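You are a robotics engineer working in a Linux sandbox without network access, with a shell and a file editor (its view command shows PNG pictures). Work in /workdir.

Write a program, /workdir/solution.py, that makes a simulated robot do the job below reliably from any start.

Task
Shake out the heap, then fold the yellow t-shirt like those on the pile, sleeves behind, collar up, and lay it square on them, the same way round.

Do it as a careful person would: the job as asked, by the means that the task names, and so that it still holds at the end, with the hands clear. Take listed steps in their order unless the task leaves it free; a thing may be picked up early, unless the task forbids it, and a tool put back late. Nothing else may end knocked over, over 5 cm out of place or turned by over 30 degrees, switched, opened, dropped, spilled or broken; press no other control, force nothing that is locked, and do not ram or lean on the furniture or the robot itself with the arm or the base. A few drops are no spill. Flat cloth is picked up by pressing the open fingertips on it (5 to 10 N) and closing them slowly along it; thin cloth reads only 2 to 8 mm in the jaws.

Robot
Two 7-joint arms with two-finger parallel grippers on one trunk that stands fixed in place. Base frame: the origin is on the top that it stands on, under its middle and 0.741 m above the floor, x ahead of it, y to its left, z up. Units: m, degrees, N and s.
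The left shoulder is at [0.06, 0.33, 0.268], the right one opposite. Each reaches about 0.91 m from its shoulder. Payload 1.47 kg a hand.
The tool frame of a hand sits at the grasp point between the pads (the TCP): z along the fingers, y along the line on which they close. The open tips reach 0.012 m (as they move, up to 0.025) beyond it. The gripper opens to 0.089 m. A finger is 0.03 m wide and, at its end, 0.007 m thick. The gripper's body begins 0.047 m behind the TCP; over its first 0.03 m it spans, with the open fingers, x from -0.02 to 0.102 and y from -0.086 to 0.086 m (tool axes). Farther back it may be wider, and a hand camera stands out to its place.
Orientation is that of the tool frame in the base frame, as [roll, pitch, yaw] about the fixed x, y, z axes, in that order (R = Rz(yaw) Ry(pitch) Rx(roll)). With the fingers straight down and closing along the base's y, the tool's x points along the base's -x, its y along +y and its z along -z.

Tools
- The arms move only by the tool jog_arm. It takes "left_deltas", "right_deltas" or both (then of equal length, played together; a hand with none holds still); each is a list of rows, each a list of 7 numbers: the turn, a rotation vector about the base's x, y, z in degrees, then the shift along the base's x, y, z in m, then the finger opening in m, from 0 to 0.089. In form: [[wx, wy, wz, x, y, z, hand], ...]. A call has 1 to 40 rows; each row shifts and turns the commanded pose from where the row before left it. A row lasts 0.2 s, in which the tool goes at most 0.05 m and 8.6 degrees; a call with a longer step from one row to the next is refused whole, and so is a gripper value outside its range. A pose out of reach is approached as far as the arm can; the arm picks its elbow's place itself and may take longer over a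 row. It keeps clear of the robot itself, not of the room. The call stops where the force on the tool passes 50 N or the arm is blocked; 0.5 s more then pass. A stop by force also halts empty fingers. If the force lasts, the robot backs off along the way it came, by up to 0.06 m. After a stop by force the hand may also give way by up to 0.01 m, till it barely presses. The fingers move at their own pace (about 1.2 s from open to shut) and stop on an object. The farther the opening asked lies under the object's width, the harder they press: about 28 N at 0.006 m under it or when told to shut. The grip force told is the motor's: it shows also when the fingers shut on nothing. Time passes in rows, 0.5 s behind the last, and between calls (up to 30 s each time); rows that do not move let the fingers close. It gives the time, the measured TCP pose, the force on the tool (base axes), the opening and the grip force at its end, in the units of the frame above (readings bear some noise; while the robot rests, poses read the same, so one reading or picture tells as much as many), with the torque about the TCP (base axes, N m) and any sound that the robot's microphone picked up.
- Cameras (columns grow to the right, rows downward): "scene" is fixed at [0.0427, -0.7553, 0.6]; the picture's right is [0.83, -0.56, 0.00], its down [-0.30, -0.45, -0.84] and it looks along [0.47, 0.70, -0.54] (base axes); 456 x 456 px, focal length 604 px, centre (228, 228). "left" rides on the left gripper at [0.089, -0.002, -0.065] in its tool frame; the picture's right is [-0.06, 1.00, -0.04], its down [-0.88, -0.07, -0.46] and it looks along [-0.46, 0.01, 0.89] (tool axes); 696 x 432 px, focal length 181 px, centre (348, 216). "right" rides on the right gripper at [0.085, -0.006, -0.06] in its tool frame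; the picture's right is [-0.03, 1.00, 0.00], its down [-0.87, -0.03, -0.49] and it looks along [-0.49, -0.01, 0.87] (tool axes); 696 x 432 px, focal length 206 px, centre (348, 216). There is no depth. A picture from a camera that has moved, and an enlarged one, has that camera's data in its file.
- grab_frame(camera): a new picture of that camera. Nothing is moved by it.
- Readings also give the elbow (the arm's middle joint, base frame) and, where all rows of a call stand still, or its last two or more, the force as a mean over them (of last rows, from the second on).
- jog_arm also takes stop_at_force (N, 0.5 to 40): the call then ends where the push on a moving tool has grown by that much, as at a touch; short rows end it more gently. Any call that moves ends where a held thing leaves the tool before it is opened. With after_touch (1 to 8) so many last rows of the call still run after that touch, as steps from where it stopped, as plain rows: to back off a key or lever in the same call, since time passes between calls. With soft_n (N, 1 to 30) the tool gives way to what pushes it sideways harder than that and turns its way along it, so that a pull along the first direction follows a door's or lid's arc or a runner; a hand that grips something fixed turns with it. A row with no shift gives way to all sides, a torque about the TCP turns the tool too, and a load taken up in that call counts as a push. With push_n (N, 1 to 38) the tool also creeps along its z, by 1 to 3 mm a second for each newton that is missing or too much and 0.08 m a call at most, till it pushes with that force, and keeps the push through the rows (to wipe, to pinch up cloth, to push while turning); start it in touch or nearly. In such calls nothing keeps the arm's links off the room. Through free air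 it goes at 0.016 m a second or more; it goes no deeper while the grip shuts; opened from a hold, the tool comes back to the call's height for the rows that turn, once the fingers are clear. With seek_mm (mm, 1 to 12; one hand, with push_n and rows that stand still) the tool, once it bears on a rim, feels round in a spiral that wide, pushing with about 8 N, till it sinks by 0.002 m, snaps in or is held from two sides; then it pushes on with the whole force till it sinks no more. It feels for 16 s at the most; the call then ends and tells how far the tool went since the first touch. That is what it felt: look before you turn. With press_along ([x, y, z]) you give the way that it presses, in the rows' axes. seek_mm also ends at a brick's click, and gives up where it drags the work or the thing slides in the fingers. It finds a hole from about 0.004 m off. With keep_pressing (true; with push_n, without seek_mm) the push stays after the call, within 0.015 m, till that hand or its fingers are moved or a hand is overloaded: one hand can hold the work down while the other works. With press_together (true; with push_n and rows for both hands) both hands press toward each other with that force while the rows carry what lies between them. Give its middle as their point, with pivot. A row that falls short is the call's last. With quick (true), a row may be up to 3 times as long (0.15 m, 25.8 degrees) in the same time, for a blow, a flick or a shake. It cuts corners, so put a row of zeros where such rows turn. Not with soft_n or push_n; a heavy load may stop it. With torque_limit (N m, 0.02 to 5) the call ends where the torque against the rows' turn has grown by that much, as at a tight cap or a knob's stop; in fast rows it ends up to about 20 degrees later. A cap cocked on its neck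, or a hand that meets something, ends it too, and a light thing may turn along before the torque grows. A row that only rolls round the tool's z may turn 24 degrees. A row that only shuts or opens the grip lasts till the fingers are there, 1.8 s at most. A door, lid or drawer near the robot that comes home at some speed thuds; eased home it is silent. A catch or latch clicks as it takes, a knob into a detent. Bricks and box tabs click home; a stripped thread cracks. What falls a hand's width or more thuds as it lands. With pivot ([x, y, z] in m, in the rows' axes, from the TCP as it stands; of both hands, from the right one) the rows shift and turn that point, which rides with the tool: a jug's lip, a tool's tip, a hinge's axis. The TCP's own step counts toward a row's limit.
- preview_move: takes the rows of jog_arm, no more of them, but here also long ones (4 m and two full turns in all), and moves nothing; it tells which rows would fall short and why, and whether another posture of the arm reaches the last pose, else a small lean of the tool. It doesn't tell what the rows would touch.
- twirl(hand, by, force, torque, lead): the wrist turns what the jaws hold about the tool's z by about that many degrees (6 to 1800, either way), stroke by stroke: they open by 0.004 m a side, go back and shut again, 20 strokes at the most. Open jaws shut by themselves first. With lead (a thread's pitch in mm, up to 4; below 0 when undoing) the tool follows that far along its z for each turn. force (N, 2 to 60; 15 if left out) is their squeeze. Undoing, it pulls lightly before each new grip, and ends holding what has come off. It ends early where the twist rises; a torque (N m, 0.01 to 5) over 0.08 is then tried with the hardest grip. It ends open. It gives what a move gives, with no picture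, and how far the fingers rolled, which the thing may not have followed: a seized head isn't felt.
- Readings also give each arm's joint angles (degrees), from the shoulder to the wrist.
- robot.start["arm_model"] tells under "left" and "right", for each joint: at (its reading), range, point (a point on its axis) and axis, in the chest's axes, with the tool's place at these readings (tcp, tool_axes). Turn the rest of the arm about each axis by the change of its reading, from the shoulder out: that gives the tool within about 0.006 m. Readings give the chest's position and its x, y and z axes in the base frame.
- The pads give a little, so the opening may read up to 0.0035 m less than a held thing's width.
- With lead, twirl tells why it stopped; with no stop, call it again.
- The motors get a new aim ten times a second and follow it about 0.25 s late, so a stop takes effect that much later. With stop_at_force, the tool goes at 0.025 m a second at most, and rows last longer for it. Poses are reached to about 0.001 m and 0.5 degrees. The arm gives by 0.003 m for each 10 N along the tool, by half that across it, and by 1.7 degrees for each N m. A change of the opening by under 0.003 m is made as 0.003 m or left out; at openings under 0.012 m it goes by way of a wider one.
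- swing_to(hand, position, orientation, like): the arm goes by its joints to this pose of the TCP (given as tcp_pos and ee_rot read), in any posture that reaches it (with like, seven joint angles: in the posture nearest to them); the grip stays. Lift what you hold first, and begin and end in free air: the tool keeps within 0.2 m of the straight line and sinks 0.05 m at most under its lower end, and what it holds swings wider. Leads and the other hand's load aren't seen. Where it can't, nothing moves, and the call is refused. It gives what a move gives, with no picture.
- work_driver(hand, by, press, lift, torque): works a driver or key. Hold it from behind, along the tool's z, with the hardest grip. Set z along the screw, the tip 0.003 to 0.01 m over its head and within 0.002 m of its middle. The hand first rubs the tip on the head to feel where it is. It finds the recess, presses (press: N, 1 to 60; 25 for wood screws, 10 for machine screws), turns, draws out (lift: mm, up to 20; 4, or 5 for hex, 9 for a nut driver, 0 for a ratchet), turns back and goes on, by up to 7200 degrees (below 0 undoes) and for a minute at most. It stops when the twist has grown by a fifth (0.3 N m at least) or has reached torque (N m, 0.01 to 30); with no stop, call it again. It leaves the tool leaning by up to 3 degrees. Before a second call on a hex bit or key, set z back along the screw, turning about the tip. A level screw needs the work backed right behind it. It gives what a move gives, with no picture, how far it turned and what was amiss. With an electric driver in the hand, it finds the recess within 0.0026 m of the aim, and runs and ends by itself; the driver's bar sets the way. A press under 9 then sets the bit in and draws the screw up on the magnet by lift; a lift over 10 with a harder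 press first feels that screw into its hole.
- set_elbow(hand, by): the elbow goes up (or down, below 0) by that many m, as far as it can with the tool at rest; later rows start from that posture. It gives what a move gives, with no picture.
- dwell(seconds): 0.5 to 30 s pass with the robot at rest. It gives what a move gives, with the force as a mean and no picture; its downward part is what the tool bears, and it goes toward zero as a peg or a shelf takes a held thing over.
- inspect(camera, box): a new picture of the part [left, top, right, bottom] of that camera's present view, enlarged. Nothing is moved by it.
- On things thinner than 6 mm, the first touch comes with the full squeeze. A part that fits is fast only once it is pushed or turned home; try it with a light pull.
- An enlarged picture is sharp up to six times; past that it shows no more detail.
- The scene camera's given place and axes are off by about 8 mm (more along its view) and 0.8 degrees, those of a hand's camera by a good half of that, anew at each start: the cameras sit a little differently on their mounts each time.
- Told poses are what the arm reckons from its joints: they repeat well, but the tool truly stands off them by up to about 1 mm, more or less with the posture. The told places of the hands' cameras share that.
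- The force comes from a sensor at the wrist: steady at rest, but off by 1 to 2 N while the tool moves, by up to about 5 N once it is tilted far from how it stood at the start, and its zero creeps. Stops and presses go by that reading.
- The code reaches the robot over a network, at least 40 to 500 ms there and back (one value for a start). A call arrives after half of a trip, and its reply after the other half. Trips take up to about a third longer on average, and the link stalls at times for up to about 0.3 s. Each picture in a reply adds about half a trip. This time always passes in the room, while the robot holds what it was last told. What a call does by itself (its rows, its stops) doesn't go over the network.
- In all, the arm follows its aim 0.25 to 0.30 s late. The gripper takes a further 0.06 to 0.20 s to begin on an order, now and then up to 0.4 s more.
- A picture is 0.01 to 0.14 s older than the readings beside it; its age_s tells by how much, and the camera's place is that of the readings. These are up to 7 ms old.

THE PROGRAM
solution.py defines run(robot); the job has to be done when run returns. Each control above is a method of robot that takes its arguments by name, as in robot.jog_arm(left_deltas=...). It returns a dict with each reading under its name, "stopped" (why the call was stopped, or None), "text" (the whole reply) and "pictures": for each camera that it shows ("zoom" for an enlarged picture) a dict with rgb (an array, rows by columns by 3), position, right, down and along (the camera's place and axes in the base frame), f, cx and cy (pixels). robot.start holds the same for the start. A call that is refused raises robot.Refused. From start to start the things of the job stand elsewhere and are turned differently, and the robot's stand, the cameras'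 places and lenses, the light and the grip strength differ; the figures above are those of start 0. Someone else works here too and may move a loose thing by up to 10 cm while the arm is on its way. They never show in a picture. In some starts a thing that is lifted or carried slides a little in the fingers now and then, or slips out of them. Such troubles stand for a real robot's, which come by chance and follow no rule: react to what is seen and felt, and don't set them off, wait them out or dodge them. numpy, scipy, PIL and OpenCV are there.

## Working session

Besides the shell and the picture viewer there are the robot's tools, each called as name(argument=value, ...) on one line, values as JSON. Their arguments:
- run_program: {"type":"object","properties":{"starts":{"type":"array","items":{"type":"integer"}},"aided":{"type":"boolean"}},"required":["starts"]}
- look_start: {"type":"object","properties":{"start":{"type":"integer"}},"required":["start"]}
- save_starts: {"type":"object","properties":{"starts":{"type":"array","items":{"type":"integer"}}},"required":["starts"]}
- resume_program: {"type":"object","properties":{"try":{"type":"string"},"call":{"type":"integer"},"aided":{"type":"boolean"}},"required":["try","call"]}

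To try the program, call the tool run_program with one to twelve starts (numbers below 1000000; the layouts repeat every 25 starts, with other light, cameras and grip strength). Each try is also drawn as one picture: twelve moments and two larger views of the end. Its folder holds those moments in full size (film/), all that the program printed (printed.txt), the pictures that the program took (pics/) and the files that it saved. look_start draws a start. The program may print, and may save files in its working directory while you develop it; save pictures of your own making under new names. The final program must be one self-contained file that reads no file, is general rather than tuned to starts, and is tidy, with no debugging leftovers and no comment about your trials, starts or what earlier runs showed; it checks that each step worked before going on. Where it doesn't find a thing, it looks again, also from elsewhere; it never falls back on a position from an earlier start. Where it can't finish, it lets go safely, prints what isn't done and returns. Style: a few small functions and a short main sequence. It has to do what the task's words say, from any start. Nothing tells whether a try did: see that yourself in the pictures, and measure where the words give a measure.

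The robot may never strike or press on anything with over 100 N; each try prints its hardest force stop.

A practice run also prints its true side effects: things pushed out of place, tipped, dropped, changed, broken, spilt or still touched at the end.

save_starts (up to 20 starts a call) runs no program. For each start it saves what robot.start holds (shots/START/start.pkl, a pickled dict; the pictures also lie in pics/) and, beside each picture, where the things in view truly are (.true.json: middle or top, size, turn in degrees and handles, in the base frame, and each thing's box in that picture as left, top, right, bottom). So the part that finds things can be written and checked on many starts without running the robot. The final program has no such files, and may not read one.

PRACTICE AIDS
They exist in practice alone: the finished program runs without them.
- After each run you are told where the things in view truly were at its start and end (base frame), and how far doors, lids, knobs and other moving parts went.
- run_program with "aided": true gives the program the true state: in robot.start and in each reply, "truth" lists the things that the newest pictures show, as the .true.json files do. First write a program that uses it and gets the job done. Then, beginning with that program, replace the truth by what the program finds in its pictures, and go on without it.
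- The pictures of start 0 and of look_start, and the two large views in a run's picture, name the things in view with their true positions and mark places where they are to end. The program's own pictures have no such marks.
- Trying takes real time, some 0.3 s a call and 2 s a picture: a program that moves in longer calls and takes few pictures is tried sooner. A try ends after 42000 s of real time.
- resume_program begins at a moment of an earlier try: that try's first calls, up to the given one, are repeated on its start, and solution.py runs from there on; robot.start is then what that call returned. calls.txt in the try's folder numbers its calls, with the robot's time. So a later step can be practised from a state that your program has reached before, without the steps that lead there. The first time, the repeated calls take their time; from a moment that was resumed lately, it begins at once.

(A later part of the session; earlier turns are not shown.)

View /tmp/a.png

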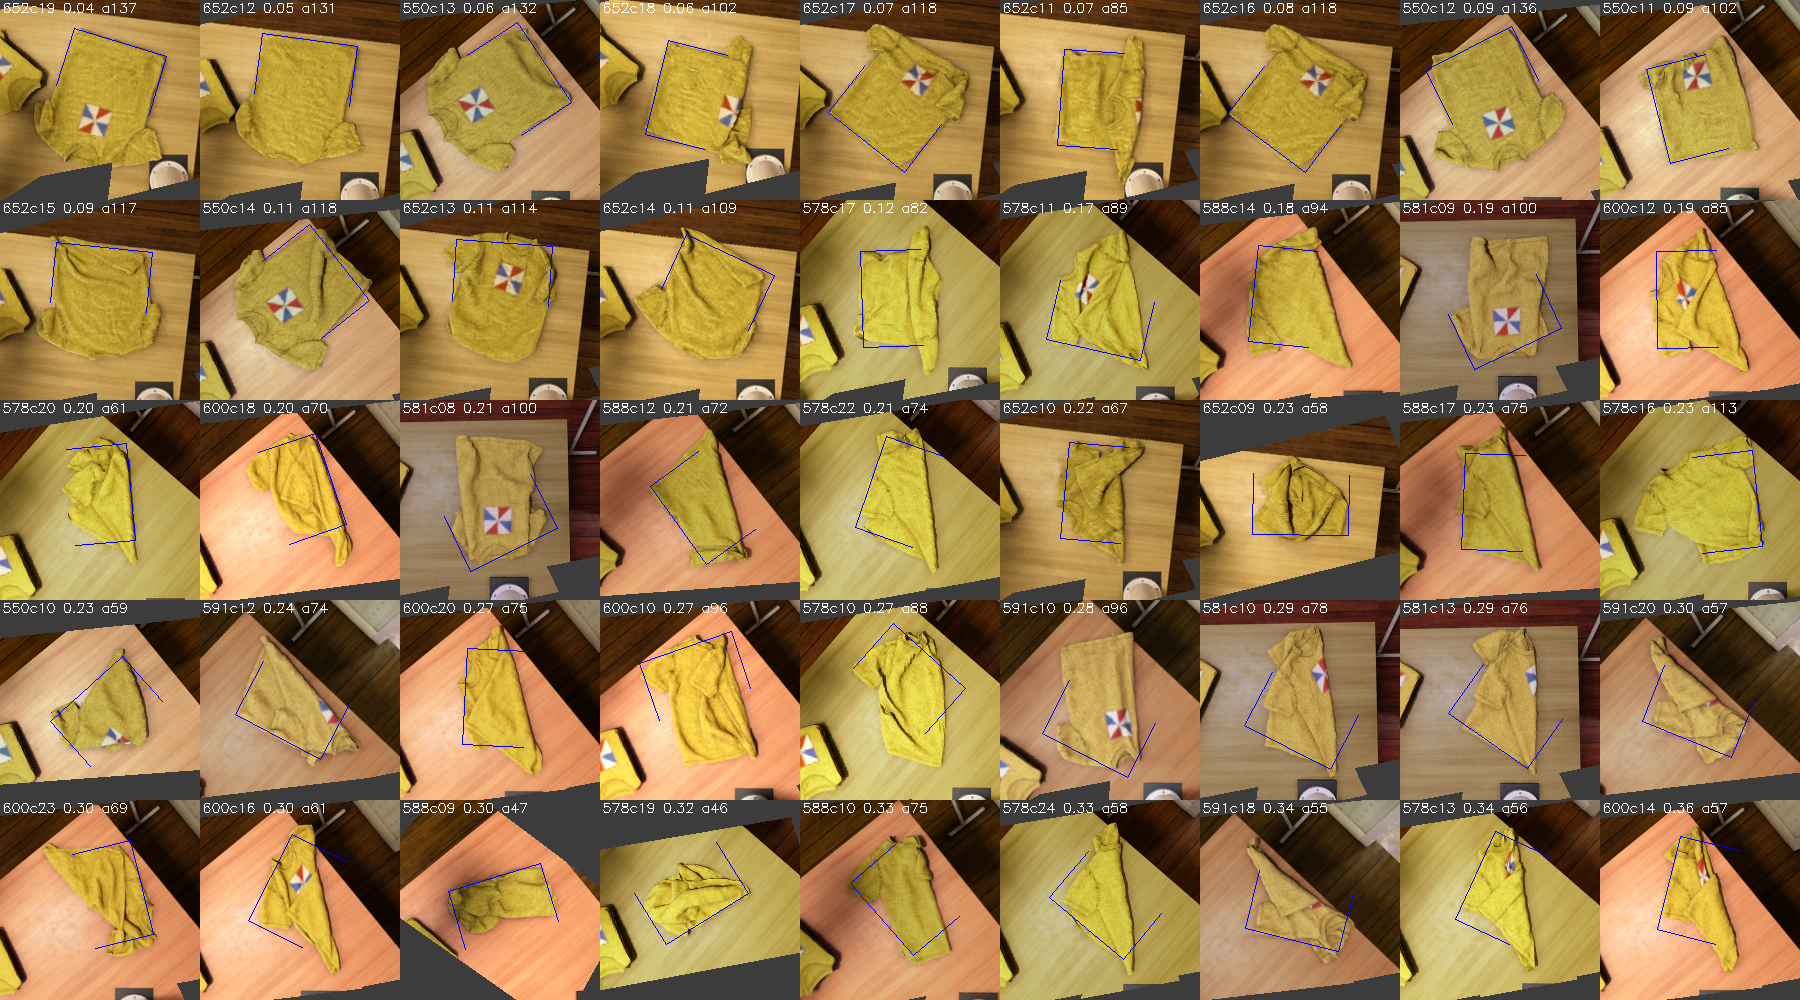

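```bash
cd /workdir; grep -h "## stretch" runs/052_*/log.txt | cut -c12- | tr '\n' ' '; echo; ls runs/051_start652/v_c2*; grep -h -B1 "^STOP" runs/051_*/log.txt runs/052_*/log.txt runs/048_*/log.txt | python3 -c "
import sys,re
L=[l for l in sys.stdin if not l.startswith('--')]; seen=set()
for a,b in zip(L,L[1:]):
    if b.startswith('STOP') and a.startswith('jog') and not a.startswith('jog 6 '):
        T=eval('['+a[a.index(\" ('\"):].replace(') (','),(')+']'); why=re.findall(r'(left|right) hand.*?\(row \d+: (.*?); short by ([\d.]+)',b)
        k=str([(t[0],[round(v,1) for v in t[1][:3]]) for t in T])
        if k in seen: continue
        seen.add(k); print('Q' if 'quick' in a else ' ',[(t[0],[round(v,2) for v in t[1][:3]],int(t[1][3])) for t in T],[(w[0][0],w[1][-22:],w[2]) for w in why] or b[:60])
" | tr -d "'" | head -50; python3 -c "
import cv2,glob
f=sorted(glob.glob('/workdir/runs/051_start652/v_c2*'))
cv2.imwrite('/tmp/a.png',cv2.resize([i for i in map(cv2.imread,f) if i.shape[0]==221][0],None,fx=2,fy=2))"
```

```text
0.404 0.404 0.434 0.379 0.431 0.404 0.404 0.408 0.432 0.43 0.405 0.406 
runs/051_start652/v_c20.png
runs/051_start652/v_c21.png
runs/051_start652/v_c22.png
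runs/051_start652/v_c23.png
  [(l, [0.64, -0.15, 0.08], -157), (r, [0.18, -0.2, 0.09], 7)] [(r, " meet the robots body", 0.01)]
  [(r, [0.18, -0.2, 0.15], 28), (l, [0.49, 0.2, 0.28], 110)] [(l, (1 is at the shoulder), 0.017)]
Q [(l, [0.48, 0.2, 0.35], 110), (r, [0.2, -0.18, 0.25], 28)] [(l, (1 is at the shoulder), 0.046)]
  [(l, [0.39, 0.02, 0.54], -105)] [(l, the arm is stretched, 0.022)]
Q [(l, [0.23, -0.21, 0.17], -89), (r, [0.22, -0.36, 0.16], -90)] [(l, uld meet the other arm, 0.014)]
  [(l, [0.57, -0.25, 0.14], -14), (r, [0.11, -0.23, 0.17], -44)] [(r, " meet the robots body", 0.032)]
  [(l, [0.57, -0.25, 0.14], -164), (r, [0.11, -0.23, 0.17], 0)] [(r, " meet the robots body", 0.034)]
  [(r, [0.11, -0.23, 0.19], 37), (l, [0.45, 0.18, 0.32], 100)] [(l, (1 is at the shoulder), 0.01)]
Q [(l, [0.44, 0.19, 0.38], 100), (r, [0.14, -0.19, 0.28], 36)] [(l, (1 is at the shoulder), 0.023)]
Q [(l, [0.48, -0.24, 0.16], -16), (r, [0.04, -0.2, 0.22], -51)] [(r, " meet the robots body", 0.069)]
  [(l, [0.48, -0.24, 0.15], -16), (r, [0.05, -0.2, 0.21], -51)] [(r, " meet the robots body", 0.012)]
  [(l, [0.65, -0.1, 0.05], 15), (r, [0.21, -0.21, 0.06], 0)] [(r, " meet the robots body", 0.008)]
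  [(l, [0.65, -0.1, 0.05], -149), (r, [0.2, -0.21, 0.06], 0)] [(r, " meet the robots body", 0.007)]
  [(l, [0.38, -0.01, 0.51], -88), (r, [0.39, -0.15, 0.51], -88)] [(l, (1 is at the shoulder), 0.005)]
Q [(l, [0.2, -0.19, 0.19], 15), (r, [0.65, -0.24, 0.18], 148)] [(l, uld meet the other arm, 0.02)]
  [(l, [0.23, -0.3, 0.1], 22), (r, [0.66, -0.24, 0.13], 157)] [(l, uld meet the other arm, 0.028)]
  [(l, [0.6, -0.28, 0.04], -15), (r, [0.14, -0.27, 0.05], 15)] [(r, " meet the robots body", 0.008)]
  [(r, [0.14, -0.27, 0.12], 25), (l, [0.47, 0.14, 0.26], 8)] [(r, " meet the robots body", 0.006)]
Q [(l, [0.23, -0.13, 0.17], 29), (r, [0.48, 0.01, 0.16], -179)] [(l, uld meet the other arm, 0.013)]
  [(l, [0.06, 0.16, 0.25], 113), (r, [0.12, 0.04, 0.24], 113)] [(l, " meet the robots body", 0.009)]
  [(l, [0.43, -0.36, 0.16], 103), (r, [0.67, -0.24, 0.17], 143)] [(l, uld meet the other arm, 0.023)]
  [(r, [0.67, -0.24, 0.18], 141), (l, [0.43, -0.36, 0.17], 103)] [(l, uld meet the other arm, 0.013)]
```

View /tmp/a.png

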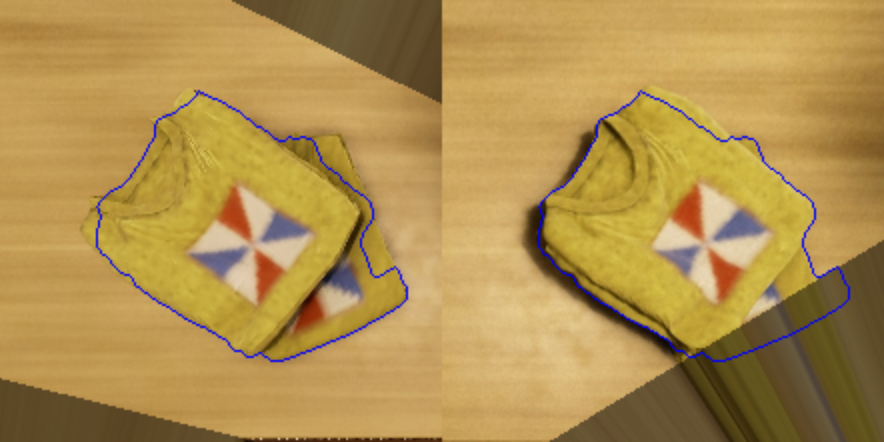

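look_start(start=14)

```text
t: 0.0
left_tcp_pos: [0.3667, 0.5233, 0.2586]
left_ee_rot: [-180.0, 0.0, -180.0]
left_wrist_force: [0.0, 0.0, 0.1]
left_moment: [0.0, 0.0, 0.0]
left_width: 0.0887
left_gripper_force: 0.1
left_joint angles: [-56.2, -23.5, 20.8, 133.3, 8.8, 69.1, 139.9]
left_elbow: [0.0359, 0.26, 0.5561]
right_tcp_pos: [0.3854, 0.0696, 0.3111]
right_ee_rot: [180.0, 0.0, 180.0]
right_wrist_force: [0.0, -0.1, -0.1]
right_moment: [0.02, 0.01, 0.0]
right_width: 0.0887
right_gripper_force: 0.1
right_joint angles: [47.0, 7.1, 4.1, 94.7, -0.5, 78.2, -128.8]
right_elbow: [0.117, -0.2631, 0.5519]
chest position: [-0.0001, -0.0, 0.268]
chest axes: [[1.0, 0.0, 0.0], [0.0, 1.0, 0.0], [0.0, 0.0, 1.0]]
pictures: runs/053_start14/pics/000_scene.png, runs/053_start14/pics/000_right.png, runs/053_start14/pics/000_left.png
```

```bash
cd /workdir; grep -E "^## shirt|^STOP|FAILED" runs/051_start652/log.txt | cut -c1-150 | tail -16; tail -22 runs/051_start652/log.txt | grep ^jog | cut -c1-330; python3 -c "
import cv2,glob,numpy as np
f=sorted(glob.glob('/workdir/runs/051_start652/film/*'));print([x[-22:] for x in f])
cv2.imwrite('/tmp/a.png',np.hstack([cv2.resize(cv2.imread(x),(450,400)) for x in f[8:12]]))"
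```

```text
STOP t=361.7 None ["right hand out of reach, approached as far as the arm can: row 12 (row 12: the arm would meet the robot's body; short by 0.006 m a
## shirt [0.386, 0.19, 204.953] -0.001 0.035 None
## shirt [0.386, 0.19, 205.066] -0.0 0.035 None
## shirt [0.386, 0.19, 205.083] -0.001 0.035 None
## shirt [0.386, 0.19, 205.063] -0.001 0.035 None
## shirt [0.386, 0.19, 205.131] 0.0 0.035 None
## shirt [0.386, 0.19, 205.282] -0.001 0.035 None
STOP t=574.8 stopped in row 6 (left hand): the force on the tool passed its limit at 78 N (the readings are from after the stop); the commanded pose i
## FAILED the hands do not get down to the cloth
## shirt [0.402, 0.202, 228.031] -0.001 0.035 None
## shirt [0.402, 0.202, 228.191] -0.001 0.035 None
## shirt [0.402, 0.202, 228.02] -0.001 0.035 None
## shirt [0.402, 0.202, 228.206] -0.001 0.035 None
## shirt [0.402, 0.202, 228.091] -0.001 0.035 None
## FAILED part of the shirt sticks out of the pile
## shirt [0.402, 0.202, 228.258] -0.001 0.035 None
jog 10 {'quick': True} 3s t=773.0 ('l', [0.301, 0.203, 0.16, 136.6, 2.107, -1.993], [0.0, 0.7, -0.3], 0.0324, [-16, -52, 39, 157, 34, 68, 134]) ('r', [0.4, 0.111, 0.161, 136.615, -12.421, 11.607], [-0.3, -0.4, -0.7], 0.0321, [73, 22, -32, 100, 31, 66, -108])
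jog 5 {} 5s t=779.0 ('l', [0.301, 0.203, 0.063, 136.6, 2.107, -1.993], [0.0, 0.7, 0.2], 0.0324, [-18, -40, 53, 166, 46, 47, 130]) ('r', [0.399, 0.111, 0.063, 136.945, -12.694, 11.462], [-0.1, -0.4, 0.1], 0.0321, [37, 27, 10, 106, 16, 48, -102])
jog 3 {'push_n': 7} 12s t=780.4 ('l', [0.301, 0.203, 0.056, 136.7, 2.111, -1.989], [0.0, 0.7, 1.4], 0.0324, [-19, -38, 55, 166, 47, 45, 130]) ('r', [0.397, 0.112, 0.055, 136.93, -12.551, 11.467], [0.2, -0.6, 1.4], 0.0321, [37, 27, 10, 107, 16, 47, -102])
jog 4 {'push_n': 7} 16s t=782.0 ('l', [0.302, 0.203, 0.053, 136.703, 2.179, -1.916], [-0.6, 1.3, 5.3], 0.0324, [-19, -37, 55, 166, 47, 44, 130]) ('r', [0.397, 0.114, 0.052, 136.856, -12.059, 11.701], [0.5, -1.5, 4.4], 0.0321, [37, 28, 10, 107, 16, 46, -102])
jog 5 {'push_n': 7} 23s t=783.7 ('l', [0.303, 0.202, 0.053, 136.994, 2.204, -2.329], [-0.1, -0.1, 6.1], 0.0063, [-19, -37, 55, 166, 47, 44, 130]) ('r', [0.395, 0.115, 0.047, 137.085, -12.311, 11.578], [-0.3, -1.5, 3.7], 0.0048, [37, 28, 10, 107, 16, 45, -102])
jog 17 {} 43s t=788.1 ('l', [0.359, -0.102, 0.517, 90.189, 6.544, -11.905], [-0.1, 0.6, -0.9], 0.0045, [11, 22, 71, 50, -26, 106, 158]) ('r', [0.36, -0.237, 0.517, 90.07, 6.251, 7.823], [-0.4, -0.2, -0.7], 0.0021, [15, -24, -2, 89, 5, 107, -74])
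jog 8 {'quick': True} 19s t=790.7 ('l', [0.359, -0.102, 0.517, 90.038, 6.803, -12.225], [0.1, 0.7, -0.6], 0.0045, [10, 21, 70, 51, -24, 104, 157]) ('r', [0.36, -0.237, 0.517, 90.165, 6.237, 7.934], [-0.4, -0.4, -0.6], 0.0021, [18, -24, -4, 89, 4, 107, -74])
jog 9 {} 20s t=793.2 ('l', [0.59, -0.17, 0.463, 60.289, 24.25, -26.692], [0.4, 0.4, -1.0], 0.0045, [12, 39, 64, 49, -43, 71, 118]) ('r', [0.524, -0.286, 0.464, 60.071, 34.303, -9.44], [-0.3, -0.3, -0.5], 0.0021, [7, -26, 4, 113, -15, 61, -44])
jog 3 {} 10s t=794.6 ('l', [0.59, -0.17, 0.463, 60.279, 24.161, -26.644], [0.6, 0.4, -0.7], 0.0045, [12, 39, 64, 49, -43, 71, 118]) ('r', [0.523, -0.286, 0.464, 60.211, 34.191, -9.405], [-0.2, -0.3, -0.5], 0.0021, [7, -26, 4, 113, -15, 61, -44])
jog 21 {} 67s t=801.1 ('l', [0.187, 0.062, 0.009, 59.897, -1.691, -2.718], [0.9, 0.2, 2.8], 0.0039, [-52, 20, 104, 163, -40, 26, 150]) ('r', [0.119, -0.055, 0.009, 59.886, 7.911, 13.446], [-0.2, -0.7, 3.3], 0.0021, [109, -15, -46, 172, -77, 12, 77])
jog 6 {} 16s t=803.2 ('l', [0.189, 0.066, 0.076, 59.997, -1.737, -2.808], [0.1, 1.2, -0.2], 0.0351, [-66, 38, 122, 161, -40, 47, 151]) ('r', [0.111, -0.071, 0.074, 59.945, 8.151, 13.307], [-0.5, -0.7, -0.7], 0.0348, [109, -50, -39, 177, -55, 43, 59])
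jog 7 {'quick': True} 2s t=806.2 ('l', [0.39, 0.21, 0.55, -29.9, 21.152, -12.163], [0.5, 0.5, -0.2], 0.0888, [-48, 59, 156, 88, -62, 127, 40]) ('r', [0.39, -0.259, 0.55, 11.27, 16.514, 3.093], [-0.4, -0.3, -0.3], 0.0888, [98, -41, -31, 83, -40, 117, 36])
['tart652/film/00_0s.png', 'art652/film/01_37s.png', 'art652/film/02_65s.png', 'rt652/film/03_104s.png', 'rt652/film/04_136s.png', 'rt652/film/05_197s.png', 'rt652/film/06_248s.png', 'rt652/film/07_350s.png', 'rt652/film/08_431s.png', 'rt652/film/09_596s.png', 'rt652/film/10_701s.png', 'rt652/film/11_817s.png']
```

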